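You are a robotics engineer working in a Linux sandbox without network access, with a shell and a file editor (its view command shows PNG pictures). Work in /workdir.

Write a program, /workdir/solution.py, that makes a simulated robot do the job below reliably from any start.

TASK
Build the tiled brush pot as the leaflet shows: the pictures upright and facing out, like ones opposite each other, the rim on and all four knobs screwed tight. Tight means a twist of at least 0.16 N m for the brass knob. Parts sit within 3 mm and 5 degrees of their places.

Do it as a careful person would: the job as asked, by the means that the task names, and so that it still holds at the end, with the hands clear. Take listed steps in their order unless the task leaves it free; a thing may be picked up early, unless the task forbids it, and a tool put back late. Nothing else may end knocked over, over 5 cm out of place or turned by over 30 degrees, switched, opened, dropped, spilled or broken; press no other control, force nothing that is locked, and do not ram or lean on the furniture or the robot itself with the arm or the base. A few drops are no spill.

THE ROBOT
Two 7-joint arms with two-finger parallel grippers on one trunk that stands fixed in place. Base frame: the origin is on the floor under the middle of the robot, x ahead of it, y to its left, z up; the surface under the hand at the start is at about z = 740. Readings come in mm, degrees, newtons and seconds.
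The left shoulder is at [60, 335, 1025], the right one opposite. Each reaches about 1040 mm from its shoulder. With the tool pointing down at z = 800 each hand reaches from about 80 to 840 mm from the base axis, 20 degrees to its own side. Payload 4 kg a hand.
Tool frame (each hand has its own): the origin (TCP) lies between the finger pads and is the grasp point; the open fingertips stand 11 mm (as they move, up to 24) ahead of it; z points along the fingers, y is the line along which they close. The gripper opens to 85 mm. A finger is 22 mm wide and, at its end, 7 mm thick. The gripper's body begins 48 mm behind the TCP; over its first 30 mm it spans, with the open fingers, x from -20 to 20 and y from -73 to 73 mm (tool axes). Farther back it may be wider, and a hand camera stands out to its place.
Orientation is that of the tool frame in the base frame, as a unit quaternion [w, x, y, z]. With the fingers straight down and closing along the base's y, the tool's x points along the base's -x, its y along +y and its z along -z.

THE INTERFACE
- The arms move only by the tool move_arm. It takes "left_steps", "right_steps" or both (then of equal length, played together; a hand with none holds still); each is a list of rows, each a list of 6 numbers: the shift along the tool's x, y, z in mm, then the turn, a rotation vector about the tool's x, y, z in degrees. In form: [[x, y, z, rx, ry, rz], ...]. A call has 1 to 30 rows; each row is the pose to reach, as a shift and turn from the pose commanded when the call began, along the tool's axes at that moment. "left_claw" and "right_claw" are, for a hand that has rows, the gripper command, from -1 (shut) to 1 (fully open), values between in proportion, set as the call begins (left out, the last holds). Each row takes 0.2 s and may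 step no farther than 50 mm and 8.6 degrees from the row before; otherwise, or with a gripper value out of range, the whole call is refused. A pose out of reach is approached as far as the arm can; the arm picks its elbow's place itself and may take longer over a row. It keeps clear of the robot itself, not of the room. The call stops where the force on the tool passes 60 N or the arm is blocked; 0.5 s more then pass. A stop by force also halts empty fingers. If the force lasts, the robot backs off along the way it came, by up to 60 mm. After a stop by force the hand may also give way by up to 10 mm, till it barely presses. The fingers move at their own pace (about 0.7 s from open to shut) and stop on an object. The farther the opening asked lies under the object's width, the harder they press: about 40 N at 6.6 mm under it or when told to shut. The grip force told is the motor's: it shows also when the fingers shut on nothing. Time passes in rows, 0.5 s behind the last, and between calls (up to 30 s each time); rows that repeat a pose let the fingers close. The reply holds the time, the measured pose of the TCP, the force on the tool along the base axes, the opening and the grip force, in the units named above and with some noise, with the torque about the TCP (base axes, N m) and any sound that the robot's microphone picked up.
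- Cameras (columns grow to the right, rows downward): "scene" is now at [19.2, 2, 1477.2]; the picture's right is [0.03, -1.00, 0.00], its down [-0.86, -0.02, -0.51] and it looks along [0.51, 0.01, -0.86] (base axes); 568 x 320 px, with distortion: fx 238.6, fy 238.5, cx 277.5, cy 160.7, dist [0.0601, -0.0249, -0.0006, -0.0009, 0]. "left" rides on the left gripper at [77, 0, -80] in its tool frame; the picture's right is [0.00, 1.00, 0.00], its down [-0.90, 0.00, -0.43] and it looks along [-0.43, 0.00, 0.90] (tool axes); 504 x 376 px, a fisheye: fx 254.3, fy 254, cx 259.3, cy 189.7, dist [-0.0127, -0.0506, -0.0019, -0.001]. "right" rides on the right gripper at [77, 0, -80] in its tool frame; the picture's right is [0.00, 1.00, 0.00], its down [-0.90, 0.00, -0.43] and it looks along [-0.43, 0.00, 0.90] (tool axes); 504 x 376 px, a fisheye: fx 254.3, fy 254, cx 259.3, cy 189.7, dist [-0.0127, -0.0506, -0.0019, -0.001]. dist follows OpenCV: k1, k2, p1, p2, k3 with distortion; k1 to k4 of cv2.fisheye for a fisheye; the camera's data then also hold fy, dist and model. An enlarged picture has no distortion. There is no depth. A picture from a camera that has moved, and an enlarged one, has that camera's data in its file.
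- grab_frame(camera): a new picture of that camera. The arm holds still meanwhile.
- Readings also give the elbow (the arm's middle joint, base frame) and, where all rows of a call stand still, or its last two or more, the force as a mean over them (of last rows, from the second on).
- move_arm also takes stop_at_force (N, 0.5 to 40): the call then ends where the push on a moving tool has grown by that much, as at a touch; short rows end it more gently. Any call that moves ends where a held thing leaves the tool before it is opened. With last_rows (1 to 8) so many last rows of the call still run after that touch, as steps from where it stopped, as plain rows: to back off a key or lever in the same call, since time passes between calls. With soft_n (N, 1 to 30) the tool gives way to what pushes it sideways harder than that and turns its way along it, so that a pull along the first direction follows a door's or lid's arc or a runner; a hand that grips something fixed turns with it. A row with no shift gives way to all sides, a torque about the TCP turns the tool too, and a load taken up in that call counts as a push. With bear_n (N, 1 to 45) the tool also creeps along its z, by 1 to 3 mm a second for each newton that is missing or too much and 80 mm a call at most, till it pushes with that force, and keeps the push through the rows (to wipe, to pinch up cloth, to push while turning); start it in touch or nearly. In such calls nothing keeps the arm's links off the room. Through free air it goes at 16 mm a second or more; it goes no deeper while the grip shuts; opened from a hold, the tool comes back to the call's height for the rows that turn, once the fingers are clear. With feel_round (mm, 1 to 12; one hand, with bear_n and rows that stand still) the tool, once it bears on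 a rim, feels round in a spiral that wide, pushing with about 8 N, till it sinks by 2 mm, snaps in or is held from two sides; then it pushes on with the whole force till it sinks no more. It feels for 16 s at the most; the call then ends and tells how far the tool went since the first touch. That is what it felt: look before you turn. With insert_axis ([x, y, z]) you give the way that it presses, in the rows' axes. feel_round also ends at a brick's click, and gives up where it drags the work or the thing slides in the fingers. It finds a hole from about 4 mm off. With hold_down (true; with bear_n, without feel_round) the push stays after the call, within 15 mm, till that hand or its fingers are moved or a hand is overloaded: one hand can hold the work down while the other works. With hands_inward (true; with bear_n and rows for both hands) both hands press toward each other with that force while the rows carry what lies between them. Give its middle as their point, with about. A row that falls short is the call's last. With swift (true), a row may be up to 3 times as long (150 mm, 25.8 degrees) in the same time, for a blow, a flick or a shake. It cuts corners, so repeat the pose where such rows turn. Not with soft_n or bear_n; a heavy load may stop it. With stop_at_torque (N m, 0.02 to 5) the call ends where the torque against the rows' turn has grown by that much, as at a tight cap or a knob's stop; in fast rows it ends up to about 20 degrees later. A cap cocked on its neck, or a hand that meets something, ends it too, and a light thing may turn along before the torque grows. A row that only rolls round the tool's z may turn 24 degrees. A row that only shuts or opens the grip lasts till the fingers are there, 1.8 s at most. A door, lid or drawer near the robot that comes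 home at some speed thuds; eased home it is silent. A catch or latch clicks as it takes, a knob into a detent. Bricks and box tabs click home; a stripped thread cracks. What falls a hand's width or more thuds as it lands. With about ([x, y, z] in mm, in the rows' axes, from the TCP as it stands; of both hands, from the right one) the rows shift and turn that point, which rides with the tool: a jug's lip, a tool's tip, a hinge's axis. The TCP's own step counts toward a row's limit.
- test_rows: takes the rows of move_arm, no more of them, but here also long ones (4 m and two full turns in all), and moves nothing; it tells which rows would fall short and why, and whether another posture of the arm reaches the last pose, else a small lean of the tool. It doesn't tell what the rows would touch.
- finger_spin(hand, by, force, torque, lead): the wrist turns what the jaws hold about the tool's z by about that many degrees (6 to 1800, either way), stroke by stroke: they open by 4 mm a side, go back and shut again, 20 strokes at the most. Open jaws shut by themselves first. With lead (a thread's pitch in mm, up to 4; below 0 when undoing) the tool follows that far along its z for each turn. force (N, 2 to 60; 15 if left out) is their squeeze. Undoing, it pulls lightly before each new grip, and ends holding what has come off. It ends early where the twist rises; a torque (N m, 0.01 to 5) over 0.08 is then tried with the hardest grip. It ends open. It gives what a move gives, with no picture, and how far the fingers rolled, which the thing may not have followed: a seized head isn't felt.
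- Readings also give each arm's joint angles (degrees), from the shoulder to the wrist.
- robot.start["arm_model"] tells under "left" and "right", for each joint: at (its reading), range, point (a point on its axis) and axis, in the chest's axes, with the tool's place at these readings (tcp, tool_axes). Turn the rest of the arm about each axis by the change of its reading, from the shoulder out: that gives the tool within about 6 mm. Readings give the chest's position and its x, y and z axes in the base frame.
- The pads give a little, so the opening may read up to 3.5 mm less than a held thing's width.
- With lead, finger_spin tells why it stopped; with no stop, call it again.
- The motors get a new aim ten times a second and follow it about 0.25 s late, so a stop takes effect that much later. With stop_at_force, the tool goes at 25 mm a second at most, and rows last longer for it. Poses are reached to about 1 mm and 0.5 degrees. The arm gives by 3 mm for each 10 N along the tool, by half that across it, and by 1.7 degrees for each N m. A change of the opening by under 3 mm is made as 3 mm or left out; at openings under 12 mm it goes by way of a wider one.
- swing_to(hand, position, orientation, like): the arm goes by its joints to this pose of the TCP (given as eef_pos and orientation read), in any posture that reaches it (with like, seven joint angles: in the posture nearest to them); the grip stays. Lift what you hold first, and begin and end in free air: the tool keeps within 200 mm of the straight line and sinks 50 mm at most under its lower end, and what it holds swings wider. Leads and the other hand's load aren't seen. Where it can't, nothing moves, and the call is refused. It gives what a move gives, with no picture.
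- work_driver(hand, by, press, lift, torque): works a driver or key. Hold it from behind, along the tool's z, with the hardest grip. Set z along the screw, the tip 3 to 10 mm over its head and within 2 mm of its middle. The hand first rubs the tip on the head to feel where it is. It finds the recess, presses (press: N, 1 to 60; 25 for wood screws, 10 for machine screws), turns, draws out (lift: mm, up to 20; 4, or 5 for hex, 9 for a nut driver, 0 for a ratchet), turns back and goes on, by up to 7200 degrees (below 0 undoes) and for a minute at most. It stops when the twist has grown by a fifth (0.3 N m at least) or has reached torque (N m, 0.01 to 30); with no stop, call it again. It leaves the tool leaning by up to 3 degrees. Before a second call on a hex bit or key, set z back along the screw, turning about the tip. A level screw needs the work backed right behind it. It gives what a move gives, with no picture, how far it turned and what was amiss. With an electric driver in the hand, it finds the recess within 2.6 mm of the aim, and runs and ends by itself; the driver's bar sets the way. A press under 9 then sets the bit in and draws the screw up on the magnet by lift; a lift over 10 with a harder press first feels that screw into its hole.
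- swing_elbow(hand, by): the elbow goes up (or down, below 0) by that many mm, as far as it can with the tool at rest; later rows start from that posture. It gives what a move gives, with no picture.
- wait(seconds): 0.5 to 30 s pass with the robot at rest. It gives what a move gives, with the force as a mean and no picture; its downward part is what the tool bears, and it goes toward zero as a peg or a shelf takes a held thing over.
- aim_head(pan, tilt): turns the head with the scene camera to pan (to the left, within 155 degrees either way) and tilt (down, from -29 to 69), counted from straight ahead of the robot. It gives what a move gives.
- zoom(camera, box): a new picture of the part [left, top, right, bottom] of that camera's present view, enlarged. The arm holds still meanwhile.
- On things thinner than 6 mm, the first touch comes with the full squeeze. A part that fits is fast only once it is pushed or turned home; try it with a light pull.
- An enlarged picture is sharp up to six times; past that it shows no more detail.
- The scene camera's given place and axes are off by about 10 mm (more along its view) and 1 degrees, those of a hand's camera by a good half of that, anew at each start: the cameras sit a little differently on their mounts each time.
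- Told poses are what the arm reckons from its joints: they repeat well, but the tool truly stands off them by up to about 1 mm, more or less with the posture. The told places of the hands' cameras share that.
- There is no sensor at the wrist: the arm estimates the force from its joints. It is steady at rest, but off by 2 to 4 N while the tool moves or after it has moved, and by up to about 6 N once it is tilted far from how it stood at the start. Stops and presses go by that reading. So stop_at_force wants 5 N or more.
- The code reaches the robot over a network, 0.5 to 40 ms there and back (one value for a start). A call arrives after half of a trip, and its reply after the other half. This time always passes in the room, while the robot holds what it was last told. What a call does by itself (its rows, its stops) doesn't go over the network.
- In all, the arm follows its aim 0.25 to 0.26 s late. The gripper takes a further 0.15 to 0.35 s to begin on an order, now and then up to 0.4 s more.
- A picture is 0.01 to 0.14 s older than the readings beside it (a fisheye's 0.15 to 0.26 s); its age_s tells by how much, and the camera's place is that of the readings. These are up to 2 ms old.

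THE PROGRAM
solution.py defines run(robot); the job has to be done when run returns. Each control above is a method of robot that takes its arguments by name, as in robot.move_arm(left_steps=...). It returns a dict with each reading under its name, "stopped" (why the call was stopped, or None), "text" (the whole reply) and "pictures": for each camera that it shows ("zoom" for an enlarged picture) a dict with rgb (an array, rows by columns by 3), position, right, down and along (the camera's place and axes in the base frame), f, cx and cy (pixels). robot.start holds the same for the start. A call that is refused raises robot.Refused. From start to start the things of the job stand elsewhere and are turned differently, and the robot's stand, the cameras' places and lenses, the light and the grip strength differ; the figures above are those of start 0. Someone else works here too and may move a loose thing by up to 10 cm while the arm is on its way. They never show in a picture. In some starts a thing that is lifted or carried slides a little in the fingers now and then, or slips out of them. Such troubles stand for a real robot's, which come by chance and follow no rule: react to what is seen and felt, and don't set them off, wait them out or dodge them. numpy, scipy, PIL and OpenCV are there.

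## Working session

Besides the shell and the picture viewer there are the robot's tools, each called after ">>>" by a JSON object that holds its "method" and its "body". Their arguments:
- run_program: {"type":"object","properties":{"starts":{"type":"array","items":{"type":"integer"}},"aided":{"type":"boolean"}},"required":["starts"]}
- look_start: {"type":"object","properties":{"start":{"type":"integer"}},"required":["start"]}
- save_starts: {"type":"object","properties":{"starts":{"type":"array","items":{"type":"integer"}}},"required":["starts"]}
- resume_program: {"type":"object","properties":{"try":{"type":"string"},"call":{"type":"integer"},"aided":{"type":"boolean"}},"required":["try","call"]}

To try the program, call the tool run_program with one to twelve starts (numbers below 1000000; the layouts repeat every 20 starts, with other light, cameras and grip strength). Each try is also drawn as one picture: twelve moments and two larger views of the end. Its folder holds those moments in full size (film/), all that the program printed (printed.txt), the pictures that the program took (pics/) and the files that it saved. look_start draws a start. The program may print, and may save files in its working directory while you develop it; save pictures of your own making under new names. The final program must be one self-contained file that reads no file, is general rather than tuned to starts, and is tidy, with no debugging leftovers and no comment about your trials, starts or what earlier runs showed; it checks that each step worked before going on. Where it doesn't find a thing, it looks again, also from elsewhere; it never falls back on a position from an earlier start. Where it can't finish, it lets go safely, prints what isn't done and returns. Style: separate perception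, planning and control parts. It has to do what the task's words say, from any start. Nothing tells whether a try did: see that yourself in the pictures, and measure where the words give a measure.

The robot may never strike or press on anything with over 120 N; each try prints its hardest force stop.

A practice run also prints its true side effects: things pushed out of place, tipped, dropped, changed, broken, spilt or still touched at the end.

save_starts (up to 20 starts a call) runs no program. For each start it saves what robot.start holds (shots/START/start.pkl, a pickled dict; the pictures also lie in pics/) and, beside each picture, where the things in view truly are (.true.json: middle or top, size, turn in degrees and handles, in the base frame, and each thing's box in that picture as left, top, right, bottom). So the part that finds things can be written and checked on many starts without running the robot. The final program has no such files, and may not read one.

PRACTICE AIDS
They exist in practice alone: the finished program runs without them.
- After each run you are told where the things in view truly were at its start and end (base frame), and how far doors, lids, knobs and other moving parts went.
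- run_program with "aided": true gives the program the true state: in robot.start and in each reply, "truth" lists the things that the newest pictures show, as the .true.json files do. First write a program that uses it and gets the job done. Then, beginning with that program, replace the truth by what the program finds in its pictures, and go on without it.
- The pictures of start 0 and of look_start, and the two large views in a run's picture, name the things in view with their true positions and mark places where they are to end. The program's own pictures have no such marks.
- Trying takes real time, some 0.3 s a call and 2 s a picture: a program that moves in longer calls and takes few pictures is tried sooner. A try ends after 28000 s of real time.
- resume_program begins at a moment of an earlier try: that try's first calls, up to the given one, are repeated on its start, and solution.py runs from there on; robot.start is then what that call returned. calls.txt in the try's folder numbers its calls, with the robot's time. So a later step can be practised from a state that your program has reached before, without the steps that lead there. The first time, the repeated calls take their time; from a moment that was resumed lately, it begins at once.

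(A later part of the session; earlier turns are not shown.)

```bash
cd /workdir; ls; wc -l src/*.py; cat src/geometry.py src/parts.py
```

```text
armdev.py
base_lib.py
dev.py
dump.py
lay.py
main.py
meas.py
mont.py
pics
runs
shots
solution.py
src
start0
t0.py
t1.py
t2.py
t3.py
t4.py
t5.py
t6.py
t7.py
tab.py
v
   51 src/arm0.py
  169 src/control.py
  232 src/edges.py
   91 src/geometry.py
  251 src/parts.py
  216 src/planning.py
  121 src/survey.py
 1131 total
import functools
import itertools
from dataclasses import dataclass

import cv2
import numpy as np
from scipy import ndimage
from scipy.optimize import least_squares
from scipy.spatial.transform import Rotation

# ======================================================================================
# Geometry: poses are 4 x 4 matrices in the base frame, in millimetres and degrees
# ======================================================================================

TABLE_Z = 740.0
UP = np.array([0.0, 0.0, 1.0])
POINT_DOWN = np.diag([-1.0, 1.0, -1.0])


def pose(position=(0.0, 0.0, 0.0), rotation=None):
    result = np.eye(4)
    result[:3, 3] = position
    if rotation is not None:
        result[:3, :3] = rotation
    return result


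def turn(vector):
    return cv2.Rodrigues(np.radians(np.asarray(vector, float)))[0]


def turn_vector(rotation):
    return Rotation.from_matrix(rotation[:3, :3]).as_rotvec(degrees=True)


def upright(x, y, z, yaw=0.0):
    return pose((x, y, z), turn([0, 0, yaw]))


def tool_pose(position, yaw, lean=0.0):
    """A tool that points down; a positive lean swings its tip towards its camera's side."""
    return pose(position, turn([0, 0, yaw]) @ POINT_DOWN @ turn([0, lean, 0]))


def inverse(T):
    return pose(-T[:3, :3].T @ T[:3, 3], T[:3, :3].T)


def transform(T, points):
    return np.asarray(points, float) @ T[:3, :3].T + T[:3, 3]


def shifted(T, offset):
    return pose(T[:3, 3] + offset, T[:3, :3])


def raised(T, height):
    return shifted(T, UP * height)


def at_height(T, z):
    return raised(T, z - T[2, 3])


def wrap(angle, period=360.0):
    return (angle + period / 2) % period - period / 2


def bearing(vector):
    return float(np.degrees(np.arctan2(vector[1], vector[0])))


def yaw_of(rotation):
    """The part of a rotation that is about the vertical."""
    return bearing((rotation[0, 0] + rotation[1, 1], rotation[1, 0] - rotation[0, 1]))


def tool_yaw(T):
    return yaw_of(T[:3, :3] @ POINT_DOWN)


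def tilt_of(T):
    return float(np.degrees(np.arccos(np.clip(T[2, 2], -1, 1))))


def flat_distance(a, b):
    return float(np.linalg.norm(a[:2, 3] - b[:2, 3]))


def unit(vectors):
    return vectors / (np.linalg.norm(vectors, axis=-1, keepdims=True) + 1e-12)


# ======================================================================================
# Parts: what the kit, its holders and the gripper look like
# ======================================================================================

PITCH = 45.0  # from the middle of the pot to a rod, along either axis
CORNERS = [(-PITCH, -PITCH), (PITCH, -PITCH), (PITCH, PITCH), (-PITCH, PITCH)]
PLATE_TOP = 16.4
SOCKET_FLOOR = 12.0
ROD_TIP = 139.0
POST_HEIGHT = 105.0
TILE_HEIGHT = 99.0
RIM_HEIGHT = 12.0
KNOB_HEIGHT = 19.0
KNOB_SINK = 5.0  # how far a knob drops over a rod before its thread takes
HOLDER_TOP = 12.0
HOLDER_PLACES = (-93.0, -31.0, 31.0, 93.0)


@dataclass
class Shape:
    """Points along a body's edges, to match with pictures, and boxes that fill the body."""
    points: np.ndarray
    tangents: np.ndarray
    faces: np.ndarray  # the normals on both sides of each point
    sharp: np.ndarray  # sharp edges show even where they are not on the outline
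    boxes: np.ndarray  # lowest and highest corner of each box

    def skin(self):
        return skin(self.boxes)

    @classmethod
    def build(cls, edges, boxes, spacing, fewest=1):
        rows = []
        for start, end, one, other, sharp in edges:
            start, end = np.array(start, float), np.array(end, float)
            count = max(fewest, round(np.linalg.norm(end - start) / spacing))
            for share in (np.arange(count) + 0.5) / count:
                rows.append((start + share * (end - start), unit(end - start), (one, other), sharp))
        return cls(*(np.array(column) for column in zip(*rows)), np.array(boxes, float))


@dataclass(eq=False)
class Part:
    kind: str
    pose: np.ndarray
    shape: Shape = None
    picture: str = None

    def __post_init__(self):
        self.shape = self.shape or SHAPES[self.kind]

    def at(self, new_pose):
        return Part(self.kind, new_pose, self.shape, self.picture)

    @property
    def corners(self):
        return transform(self.pose, box_corners(self.shape.boxes).reshape(-1, 3))

    @property
    def middle(self):
        return (self.corners.min(0) + self.corners.max(0)) / 2


def box(half_x, half_y, bottom, top, x=0.0, y=0.0):
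    return [(x - half_x, y - half_y, bottom), (x + half_x, y + half_y, top)]


def box_corners(boxes):
    return np.array([list(itertools.product(*zip(*one))) for one in boxes])


def skin(boxes):
    """Points spread over the faces of boxes, more closely on small ones."""
    points = []
    for low, high in boxes:
        spacing = np.clip(np.min(high - low) / 2, 6, 24)
        lines = [np.linspace(a, b, int(np.ceil((b - a) / spacing)) + 1) for a, b in zip(low, high)]
        grid = np.array(list(itertools.product(*lines)))
        points.append(grid[np.any((grid == low) | (grid == high), axis=1)])
    return np.concatenate(points)


def rectangle(half_x, half_y, x=0.0, y=0.0):
    return np.array([(-half_x, -half_y), (half_x, -half_y), (half_x, half_y), (-half_x, half_y)]) + (x, y)


def polygon(radius, sides, x=0.0, y=0.0):
    angles = (np.arange(sides) + 0.5) * 2 * np.pi / sides
    return radius * np.c_[np.cos(angles), np.sin(angles)] + (x, y)


def prism_edges(outline, bottom, top):
    """Edges of an upright prism; the outline runs anticlockwise, or clockwise round a hole."""
    following = np.roll(outline, -1, 0)
    sides = unit(following - outline)
    outward = np.c_[sides[:, 1], -sides[:, 0], np.zeros(len(sides))]
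    edges = []
    for i, (a, b) in enumerate(zip(outline, following)):
        edges.append(((*a, top), (*b, top), outward[i], UP, True))
        edges.append(((*a, bottom), (*b, bottom), outward[i], -UP, True))
        bend = np.cross(outward[i - 1], outward[i])[2]
        if bend > 0:
            edges.append(((*a, bottom), (*a, top), outward[i - 1], outward[i], bend > 0.7))
    return edges


def hole_edges(outline, top):
    return [edge for edge in prism_edges(outline[::-1], top - 1, top) if edge[0][2] == top]


def lathe_edges(profile, sides, x=0.0, y=0.0):
    """Edges of a round body, from the radii and heights of its side; only its top ring is sharp."""
    rings = [np.c_[polygon(radius, sides, x, y), np.full(sides, z)] for radius, z in profile]
    normals = [unit(np.cross(np.roll(low, -1, 0) - low, high - low)) for low, high in zip(rings, rings[1:])]
    normals.append(np.tile(UP, (sides, 1)))
    edges = []
    for level, (low, high) in enumerate(zip(rings, rings[1:])):
        for i in range(sides):
            edges.append((low[i], high[i], normals[level][i - 1], normals[level][i], False))
            edges.append((high[i - 1], high[i], normals[level][i - 1], normals[level + 1][i - 1],
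                          high is rings[-1] and profile[-1][0] > 1))
    return edges


def base_shape():
    edges = prism_edges(rectangle(64.4, 64.4), 0, PLATE_TOP)
    boxes = [box(64.4, 64.4, 0, PLATE_TOP)]
    for x, y in CORNERS:
        edges += hole_edges(rectangle(12.65, 12.65, x, y), PLATE_TOP)
        edges += lathe_edges([(2.85, ROD_TIP - depth) for depth in range(11, 0, -2)] + [(2, ROD_TIP)], 20, x, y)
        boxes.append(box(2.1, 2.1, PLATE_TOP, ROD_TIP, x, y))
    return Shape.build(edges, boxes, 4.0)


def post_shape():
    """The grooves are in the +x and +y faces and widen at the top."""
    side, floor = 11.9, 7.0

    def outline(lip):
        return np.array([(-side, -side), (side, -side), (side, -lip), (floor, -lip), (floor, lip), (side, lip),
                         (side, side), (lip, side), (lip, floor), (-lip, floor), (-lip, side), (-side, side)])

    edges = [edge for edge in prism_edges(outline(4.4), 0, POST_HEIGHT) if edge[0][2] == 0]
    edges += [edge for edge in prism_edges(outline(5.4), 0, POST_HEIGHT) if edge[0][2] > 0]
    edges += hole_edges(polygon(3.7, 12), POST_HEIGHT)
    boxes = [[(x0, y0, 0), (x1, y1, POST_HEIGHT)] for x0, y0, x1, y1 in
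             [(-side, -side, floor, floor), (-side, -side, side, -5), (-side, -side, -5, side), (5, 5, side, side)]]
    return Shape.build(edges, boxes, 4.0, fewest=3)


def tile_shape():
    """The picture is on the -y face."""
    edges = prism_edges(rectangle(37.5, 3.5), 0, TILE_HEIGHT)
    return Shape.build(edges, [box(37.5, 3.5, 0, TILE_HEIGHT)], 5.0, fewest=12)


def rim_shape():
    edges = prism_edges(rectangle(60, 60), 0, RIM_HEIGHT) + prism_edges(rectangle(35, 35)[::-1], 0, RIM_HEIGHT)
    for x, y in CORNERS:
        edges += hole_edges(polygon(3.8, 12, x, y), RIM_HEIGHT)
    boxes = [box(60, 12.5, 0, RIM_HEIGHT, y=side) for side in (-47.5, 47.5)]
    boxes += [box(12.5, 60, 0, RIM_HEIGHT, x=side) for side in (-47.5, 47.5)]
    return Shape.build(edges, boxes, 4.0)


def knob_shape():
    """A nearly round collar under a dome."""
    dome = [(10.3, 10), (9.9, 11.6), (8.7, 13.7), (6.9, 15.7), (4.5, 17.5), (2.0, 18.6), (0.3, KNOB_HEIGHT)]
    edges = prism_edges(polygon(10.85, 24), 0, 10) + lathe_edges(dome, 24)
    boxes = [box(9.7, 4.5, 0, 11), box(4.5, 9.7, 0, 11), box(7.2, 7.2, 0, 12), box(5.5, 5.5, 0, 15), box(3, 3, 0, 18)]
    return Shape.build(edges, boxes, 1.5)


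def holder_shape(half_width, fixture):
    edges = prism_edges(rectangle(half_width, 125), 0, HOLDER_TOP)
    boxes = [box(half_width, 125, 0, HOLDER_TOP)] + [box(*fixture, y=y) for y in HOLDER_PLACES]
    return Shape.build(edges, boxes, 5.0)


def leaflet_shape():
    """A tent card that rises at 60 degrees from a foot line along y."""
    levels = np.arange(0, 280, 20)
    return block_shape([box(160 - z / 1.75, 212, z, z + 20, x=157) for z in levels])


def block_shape(boxes):
    """A body that only hides things or stands in the way."""
    return Shape(np.zeros((0, 3)), np.zeros((0, 3)), np.zeros((0, 2, 3)), np.zeros(0, bool), np.array(boxes, float))


SHAPES = {
    'base': base_shape(), 'post': post_shape(), 'tile': tile_shape(), 'rim': rim_shape(), 'knob': knob_shape(),
    'stand': holder_shape(35, (3, 3, HOLDER_TOP, 34)), 'rack': holder_shape(47.5, (30, 10, HOLDER_TOP, 38)),
    'leaflet': leaflet_shape(),
}


def fingertip_reach(opening):
    return 24 - 13 * (opening / 85) ** 2


@functools.lru_cache(maxsize=None)
def gripper_shape(opening):
    """Fingers, knuckles, body, camera and wrist, in the tool frame."""
    tip, half = fingertip_reach(opening), opening / 2
    boxes = [box(18, max(45, half + 31), -78, -48), box(40, 64, -150, -78),
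             box(30, 25, -150, -62, x=70), box(48, 48, -350, -150)]
    for side in (-1, 1):
        boxes.append(box(11, 3.75, tip - 38, tip, y=side * (half + 3.75)))
        boxes.append(box(13, 5, tip - 38, tip - 12, y=side * (half + 12)))
        boxes.append(box(19, 15, -48, tip - 38, y=side * (half + 16)))
    return block_shape(boxes)


class Solids:
    """The boxes of several parts, in the base frame."""

    def __init__(self, parts):
        rows = [(part.pose[:3, :3], transform(part.pose, one.mean(0)), (one[1] - one[0]) / 2)
                for part in parts for one in part.shape.boxes]
        self.axes = np.reshape([row[0] for row in rows], (-1, 3, 3))
        self.middles, self.halves = (np.reshape([row[k] for row in rows], (-1, 3)) for k in (1, 2))
        self.extents = np.einsum('nij,nj->ni', np.abs(self.axes), self.halves)

    def near(self, points, distance):
        low, high = points.min(0) - distance, points.max(0) + distance
        return np.all((self.middles - self.extents < high) & (self.middles + self.extents > low), axis=1)

    def clearance(self, points, enough=25.0):
        """From the points to the nearest box; below zero inside one."""
        near = self.near(points, enough)
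        if not near.any():
            return enough
        points = points[points[:, 2] < (self.middles + self.extents)[near, 2].max() + enough]
        outside = np.abs((points - self.middles[near, None]) @ self.axes[near]) - self.halves[near, None]
        distances = np.linalg.norm(np.maximum(outside, 0), axis=2) + np.minimum(outside.max(2), 0)
        return min(enough, float(distances.min()))

    def hide(self, points, eye, margin):
        """Whether a box, grown by the margin, lies between each point and the eye."""
        near = self.near(np.r_[points, [eye]], 1.0)
        start = (points - self.middles[near, None]) @ self.axes[near]
        ray = (eye - points) @ self.axes[near]
        ray[np.abs(ray) < 1e-9] = 1e-9
        halves = self.halves[near, None] + margin
        one, other = (-halves - start) / ray, (halves - start) / ray
        enter, leave = np.minimum(one, other).max(2), np.maximum(one, other).min(2)
        return ((enter < leave) & (leave > 0) & (leave < 1)).any(0)
```

```bash
cd /workdir; cat src/edges.py src/survey.py
```

```text
# ======================================================================================
# Perception, 1: matching a part's edges with pictures
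# ======================================================================================

# How far a part may be from where it is expected: along x, y, z, then about x, y, z
ON_TABLE = (6.0, 6.0, 0.7, 0.1, 0.1, 4.0)
UNMOVED = (2.0, 2.0, 0.7, 0.1, 0.1, 1.0)
IN_HOLDER = (4.0, 4.0, 1.0, 1.0, 1.0, 4.0)
IN_FINGERS = (2.5, 0.6, 4.0, 0.5, 2.0, 0.7)
ANY_WAY = (6.0, 6.0, 5.0, 1.0, 1.0, 3.0)

# Brightness and two colour differences; wood and table often differ only in colour
CONTRASTS = np.array([[0.3, 0.5, 0.2], [0.8, 0.0, -0.8], [0.4, -0.8, 0.4]])


@dataclass
class View:
    """An undistorted picture from a hand's camera."""
    image: np.ndarray
    camera: np.ndarray
    focal: float
    centre: np.ndarray
    gripper: Part

    @property
    def eye(self):
        return self.camera[:3, 3]

    def project(self, points):
        """Pixel positions, and whether they are in the picture."""
        local = transform(inverse(self.camera), points)
        pixels = self.focal * local[..., :2] / np.maximum(local[..., 2:], 1.0) + self.centre
        size = np.array(self.image.shape[1::-1])
        return pixels, (local[..., 2] > 1) & np.all((pixels > 1) & (pixels < size - 2), axis=-1)

    def sample(self, points, layer=None):
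        """Values of the picture, or of a layer of the same size, at a two-dimensional array of points."""
        pixels = self.project(points)[0].astype(np.float32)
        return cv2.remap(self.image if layer is None else layer, pixels[..., 0], pixels[..., 1],
                         cv2.INTER_LINEAR, borderMode=cv2.BORDER_REPLICATE)

    def shows(self, points, others=()):
        return self.project(points)[1] & ~Solids([self.gripper, *others]).hide(points, self.eye, 0.5)


class Lens:
    """A hand's fisheye camera: where it sits on the tool and what it can see."""

    def __init__(self, picture, tool):
        self.mount = inverse(tool) @ self.told_pose(picture)
        self.error = np.eye(4)
        self.focal, self.centre = picture['f'], np.array([picture['cx'], picture['cy']])
        self.distortion = np.array(picture['dist'])
        self.size = np.array(picture['rgb'].shape[1::-1])

    @staticmethod
    def told_pose(picture):
        axes = np.column_stack([picture[name] for name in ('right', 'down', 'along')])
        return pose(picture['position'], Rotation.from_matrix(axes).as_matrix())

    def pixels(self, tool, points):
        local = transform(inverse(tool @ self.mount @ self.error), points)
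        radius = np.linalg.norm(local[:, :2], axis=1, keepdims=True)
        angle = np.minimum(np.arctan2(radius, local[:, 2:]), 1.2)
        angle = angle * (1 + angle ** (2 * np.arange(1, 5)) @ self.distortion[:4, None])
        return self.centre + self.focal * angle * unit(local[:, :2])

    def sees(self, tool, points, others):
        pixels = self.pixels(tool, points)
        inside = np.all((pixels > 5) & (pixels < self.size - 5) & (np.abs(pixels - self.centre) < 190), axis=1)
        return inside & ~Solids(others).hide(points, (tool @ self.mount @ self.error)[:3, 3], 0.5)

    def box_around(self, tool, points, margin):
        """The piece of the picture that holds the points, with a margin in millimetres."""
        around = (points[:, None] + margin * np.r_[np.eye(3), -np.eye(3)]).reshape(-1, 3)
        pixels = np.clip(self.pixels(tool, around), np.maximum(self.centre - 190, 0), np.minimum(self.centre + 190, self.size))
        half = min(max(42, np.ptp(pixels, axis=0).max() / 2), self.size.min() / 2)
        middle = np.clip((pixels.min(0) + pixels.max(0)) / 2, half, self.size - half)
        return [int(value) for value in np.r_[middle - half, middle + half]]

    def view(self, picture, gripper):
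        return View(picture['rgb'].astype(np.float32), self.told_pose(picture) @ self.error, picture['f'],
                    np.array([picture['cx'], picture['cy']]), gripper)


@dataclass
class Edges:
    """Visible edge points, and the contrast met at a row of offsets across each of them."""
    points: np.ndarray
    normals: np.ndarray
    grain: np.ndarray  # millimetres per pixel
    offsets: np.ndarray
    contrast: np.ndarray

    def slopes(self, frame):
        """How far each point moves across its edge for each small shift and turn of the frame."""
        points, normals = transform(inverse(frame), self.points), self.normals @ frame[:3, :3]
        return np.c_[normals, np.radians(np.cross(points, normals))]

    def nearest(self, expected, spread):
        """Offset and contrast of the best edge near the expected offset."""
        c = self.contrast
        peaks = (c[:, 1:-1] >= c[:, :-2]) & (c[:, 1:-1] > c[:, 2:])
        nearness = np.exp(-0.5 * ((self.offsets[1:-1] - expected[:, None]) / spread[:, None]) ** 2)
        best = np.argmax(peaks * c[:, 1:-1] * nearness, axis=1) + 1
        rows = np.arange(len(c))
        before, at, after = (c[rows, best + k] for k in (-1, 0, 1))
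        between = np.clip(0.5 * (before - after) / np.minimum(before - 2 * at + after, -1e-6), -0.5, 0.5)
        return self.offsets[best] + between * (self.offsets[1] - self.offsets[0]), at * peaks[rows, best - 1]


@dataclass
class Match:
    motion: np.ndarray  # takes the parts from where they were expected to where they are
    support: float  # how clearly the pictures show their edges there, from about 0 to 1
    count: int

    @property
    def found(self):
        return self.support > 0.25


def visible_edges(parts, view, others):
    points = np.concatenate([transform(part.pose, part.shape.points) for part in parts])
    tangents = np.concatenate([part.shape.tangents @ part.pose[:3, :3].T for part in parts])
    faces = np.concatenate([part.shape.faces @ part.pose[:3, :3].T for part in parts])
    sharp = np.concatenate([part.shape.sharp for part in parts])
    sight = unit(view.eye - points)
    facing = np.einsum('nkj,nj->nk', faces, sight) > 0
    normals = np.cross(tangents, sight)
    keep = np.where(sharp, facing.any(1), facing[:, 0] != facing[:, 1]) & (np.linalg.norm(normals, axis=1) > 0.15)
    keep[keep] = view.shows(points[keep], others) & ~Solids(parts).hide(points[keep], view.eye, -0.4)
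    return points[keep], unit(normals[keep]), np.cross(sight, unit(normals))[keep]


def read_edges(parts, views, others, reach):
    offsets = np.linspace(-reach, reach, 81)
    step = offsets[1] - offsets[0]
    rows = []
    for view in views:
        points, normals, tangents = visible_edges(parts, view, others)
        if len(points) == 0:
            continue
        grain = transform(inverse(view.camera), points)[:, 2] / view.focal
        across = points[:, None] + offsets[:, None] * normals[:, None]
        colours = np.mean([view.sample(across + (k * grain[:, None] * tangents)[:, None]) for k in (-2, 0, 2)], axis=0)
        blur = max(0.8, np.median(grain) / step, 0.1 / step)
        change = ndimage.gaussian_filter1d(colours @ CONTRASTS.T, blur, axis=1, order=1, mode='nearest')
        level = ndimage.gaussian_filter1d(colours.mean(2), 6 * blur, axis=1, mode='nearest')
        strength = np.linalg.norm(change, axis=2) * blur / (level + 25)
        strength = np.maximum(strength - 0.7 * ndimage.gaussian_filter1d(strength, 4 * blur, axis=1, mode='nearest'), 0)
        rows.append((points, normals, grain, strength / (strength + 0.02)))
    if not rows:
        return None
    points, normals, grain, contrast = (np.concatenate(column) for column in zip(*rows))
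    return Edges(points, normals, grain, offsets, contrast)


def search_motion(edges, frame, slack, so_far, scales):
    """The motion, within the slack, that lays the edges on the most contrast; searched ever more finely."""
    random = np.random.default_rng(0)
    chosen = random.permutation(len(edges.points))[:400]
    slopes, contrast = edges.slopes(frame)[chosen], edges.contrast[chosen]
    step = edges.offsets[1] - edges.offsets[0]
    best = np.zeros((1, 6))
    for scale in scales:
        spread = np.linalg.inv(6 * slopes.T @ slopes / len(slopes) / scale ** 2 + np.diag(slack ** -2))
        tries = best[random.integers(len(best), size=2000)] + random.multivariate_normal(np.zeros(6), spread, 2000)
        tries = np.r_[best, tries]
        smooth = ndimage.gaussian_filter1d(contrast, max(0.7, min(1.5, 0.25 * scale) / step), axis=1, mode='constant')
        smooth = np.pad(smooth, ((0, 0), (1, 1)))
        columns = np.clip(np.rint((tries @ slopes.T - edges.offsets[0]) / step).astype(int) + 1, 0, smooth.shape[1] - 1)
        likelihood = np.exp(-0.01 * np.sum(((so_far + tries) / slack) ** 2, axis=1))
        best = tries[np.argsort(-smooth[np.arange(len(slopes)), columns].mean(1) * likelihood)[:30]]
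    return best[0]


def refine_motion(edges, frame, slack, so_far):
    """A robust least-squares step onto the nearest edges, and how much better than chance it lands on them."""
    slopes = edges.slopes(frame)
    tolerance = np.hypot(0.25, 0.8 * edges.grain)
    motion = np.zeros(6)
    for spread in (1.5, 1.0, 1.0):
        offsets, contrast = edges.nearest(slopes @ motion, 1.5 * spread * tolerance)
        misfit = (offsets - slopes @ motion) / tolerance
        weights = contrast / (1 + (misfit / spread) ** 2) ** 2 / tolerance ** 2 * min(1.0, 100 / len(offsets))
        motion = np.linalg.solve(slopes.T @ (weights[:, None] * slopes) + np.diag(slack ** -2),
                                 slopes.T @ (weights * offsets) - so_far / slack ** 2)
    agreement = []
    for aside in (0.0, -2.5, 2.5):
        expected = slopes @ motion + aside * tolerance
        offsets, contrast = edges.nearest(expected, tolerance)
        agreement.append(np.mean(contrast * np.exp(-0.5 * ((offsets - expected) / (0.8 * tolerance)) ** 2)))
    return motion, float(agreement[0] - np.mean(agreement[1:]))


def match(parts, views, slack, others=(), frame=None):
    """Move the parts as one body, about the frame, till their edges lie on those in the views."""
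    slack = np.array(slack, float)
    frame = pose(parts[0].middle, parts[0].pose[:3, :3]) if frame is None else frame
    step, support, edges = np.zeros(6), 0.0, None
    for reach, scales in ((2.5 * slack[:3].max() + 2, (30, 3, 1.5, 0.8)), (3.5, (1.2, 0.8, 0.5, 0.25)), (3.5, None)):
        moved = frame @ pose(step[:3], turn(step[3:]))
        edges = read_edges([part.at(moved @ inverse(frame) @ part.pose) for part in parts], views, others, reach)
        if edges is None or len(edges.points) < 15:
            return Match(np.eye(4), 0.0, 0)
        pivot = pose(moved[:3, 3], frame[:3, :3])
        if scales:
            step = step + search_motion(edges, pivot, slack, step, scales)
        else:
            change, support = refine_motion(edges, pivot, slack, step)
            step = step + change
    return Match(frame @ pose(step[:3], turn(step[3:])) @ inverse(frame), support, len(edges.points))


def camera_error(views, poses):
    """How a camera really sits against its told place, from the poses that it saw of one standing part."""
    centre = pose(UP * ROD_TIP / 2)

    def misfit(guess):
        error, part = pose(guess[:3], turn(guess[3:6])), upright(*guess[6:]) @ centre
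        rows = [guess[:3] / 6, guess[3:6] / 1.0, [(guess[8] - TABLE_Z) / 0.3]]
        for view, seen in zip(views, poses):
            off = inverse(part) @ view.camera @ error @ inverse(view.camera) @ seen @ centre
            rows += [off[:3, 3] / 0.5, turn_vector(off) / 0.15]
        return np.concatenate(rows)

    start = np.r_[np.zeros(6), poses[0][:2, 3], TABLE_Z, yaw_of(poses[0])]
    result = least_squares(misfit, start, loss='soft_l1')
    return pose(result.x[:3], turn(result.x[3:6])), upright(*result.x[6:]), float(np.sqrt(np.mean(result.fun ** 2)))


# ======================================================================================
# Perception, 2: finding things on the table
# ======================================================================================

CELL = 2.0
MAP_X, MAP_Y = np.meshgrid(np.arange(200, 940, CELL), np.arange(-700, 700, CELL), indexing='ij')

# A footprint: its half sizes, those of its window, and the turn after which it looks the same
FOOTPRINTS = {
    'base': ((64, 64), None, 90), 'rim': ((60, 60), (35, 35), 90), 'knob': ((7, 7), None, 1),
    'stand': ((35, 125), None, 180), 'rack': ((47.5, 125), None, 180),
}


class TableMap:
    """The table from above. Only what several views agree on is kept, so tall things do not smear."""

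    def __init__(self, views, others=()):
        cells = np.dstack([MAP_X, MAP_Y, np.full(MAP_X.shape, TABLE_Z + 8)])
        warmth, light = zip(*(self.layers(view, cells, others) for view in views))
        self.warmth = self.agreed(warmth)
        self.wood = np.clip((self.warmth - 0.15) / 0.2, 0, 1)
        self.paper = np.clip((self.agreed(light) - 0.1) / 0.2, 0, 1)

    @staticmethod
    def layers(view, cells, others):
        """How much redder and how much lighter than the bare table each cell looks."""
        coarse = cells[::5, ::5]
        shown = view.shows(coarse.reshape(-1, 3), others).reshape(coarse.shape[:2])
        shown = ndimage.binary_erosion(shown, border_value=1).repeat(5, 0).repeat(5, 1)
        colour = np.log(view.sample(cells) + 4)
        warmth, light = colour[..., 0] - colour[..., 2], colour.mean(2)
        middle = shown & (MAP_X > 340) & (MAP_X < 700) & (np.abs(MAP_Y) < 480)
        if not middle.any():
            return np.full(shown.shape, np.inf), np.full(shown.shape, np.inf)
        warmth -= np.percentile(warmth[middle], 35)
        light -= np.median(light[middle & (np.abs(warmth) < 0.08)])
        return np.where(shown, warmth, np.inf), np.where(shown, light, np.inf)

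    @staticmethod
    def agreed(layers):
        """The lower quartile over the views that show a cell."""
        rank = np.isfinite(layers).sum(0) // 4
        values = np.take_along_axis(np.sort(layers, axis=0), rank[None], axis=0)[0]
        return np.where(np.isfinite(values), values, 0).astype(np.float32)

    @staticmethod
    def best_place(layer, pattern, size, yaws):
        """Where a pattern, a function that says what is inside and outside it, fits the layer best."""
        steps = np.arange(-size, size + 1, CELL)
        x, y = np.meshgrid(steps, steps, indexing='ij')
        best = (-np.inf, None)
        for yaw in yaws:
            cos, sin = np.cos(np.radians(yaw)), np.sin(np.radians(yaw))
            inside, outside = pattern(cos * x + sin * y, cos * y - sin * x)
            kernel = (inside / inside.sum() - outside / outside.sum()).astype(np.float32)
            scores = cv2.filter2D(layer, -1, kernel, borderType=cv2.BORDER_CONSTANT)
            cell = np.unravel_index(np.argmax(scores), scores.shape)
            if scores[cell] > best[0]:
                best = (scores[cell], upright(MAP_X[cell], MAP_Y[cell], TABLE_Z, yaw))
        return best

    def take(self, kind):
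        """The best wood-coloured footprint of this kind, if there is one; it is then rubbed out."""
        (half_x, half_y), window, period = FOOTPRINTS[kind]
        gap = 9 if kind == 'knob' else 2

        def pattern(x, y):
            beyond = np.maximum(np.abs(x) - half_x, np.abs(y) - half_y)
            hollow = (np.abs(x) < window[0]) & (np.abs(y) < window[1]) if window else np.zeros(x.shape, bool)
            return (beyond < 0) & ~hollow, ((beyond > gap) & (beyond < gap + 10)) | hollow

        size = 2 * round(np.hypot(half_x + gap + 10, half_y + gap + 10) / 2)
        score, place = self.best_place(self.wood, pattern, size, np.arange(0, period, 3))
        return self.rub_out(Part(kind, place), 5) if score > 0.55 else None

    def take_knobs(self, count):
        knobs = []
        for _ in range(count + 4):
            knob = self.take('knob')
            if knob is None or len(knobs) == count:
                break
            if self.warmth[np.hypot(MAP_X - knob.pose[0, 3], MAP_Y - knob.pose[1, 3]) < 8].mean() > 0.5:
                knobs.append(knob)
        return knobs

    def take_leaflet(self):
        """The tent card, by the long bright foot that it turns to the robot."""
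        def pattern(x, y):
            span = np.abs(y) < 210
            beside = (np.abs(y) > 214) & (np.abs(y) < 240) & (x > 0) & (x < 30)
            return span & (x > 0) & (x < 30), (span & (x < -4) & (x > -24)) | beside

        score, place = self.best_place(np.maximum(self.paper, self.wood), pattern, 244, np.arange(-30, 31, 2))
        return self.rub_out(Part('leaflet', place), 8) if score > 0.5 else None

    def rub_out(self, part, margin):
        low, high = part.shape.boxes[:, 0].min(0) - margin, part.shape.boxes[:, 1].max(0) + margin
        cells = transform(inverse(part.pose), np.dstack([MAP_X, MAP_Y, np.full(MAP_X.shape, TABLE_Z + 8)]))
        covered = np.all((cells > low) & (cells < high), axis=2)
        self.wood[covered] = self.paper[covered] = 0
        return part


def picture_on(tile, views, others):
    """Which picture the views show on the tile's -y face: a red fish, a blue flower or none."""
    x, z = np.meshgrid(np.linspace(-26, 26, 27), np.linspace(48, 84, 19))
    points = transform(tile.pose, np.dstack([x, np.full(x.shape, -3.6), z]))
    colours = []
    for view in views:
        if unit(view.eye - tile.middle) @ tile.pose[:3, 1] < -0.12:
            colours.append(view.sample(points).reshape(-1, 3)[view.shows(points.reshape(-1, 3), others)])
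    if sum(map(len, colours)) < 200:
        return None
    red, green, blue = np.log(np.concatenate(colours) + 4).T
    fish, flower = np.mean(red - green > 0.6), np.mean(blue - red > 0.25)
    if max(fish, flower) < 0.07:
        return None
    return 'fish' if fish > flower else 'flower'
```

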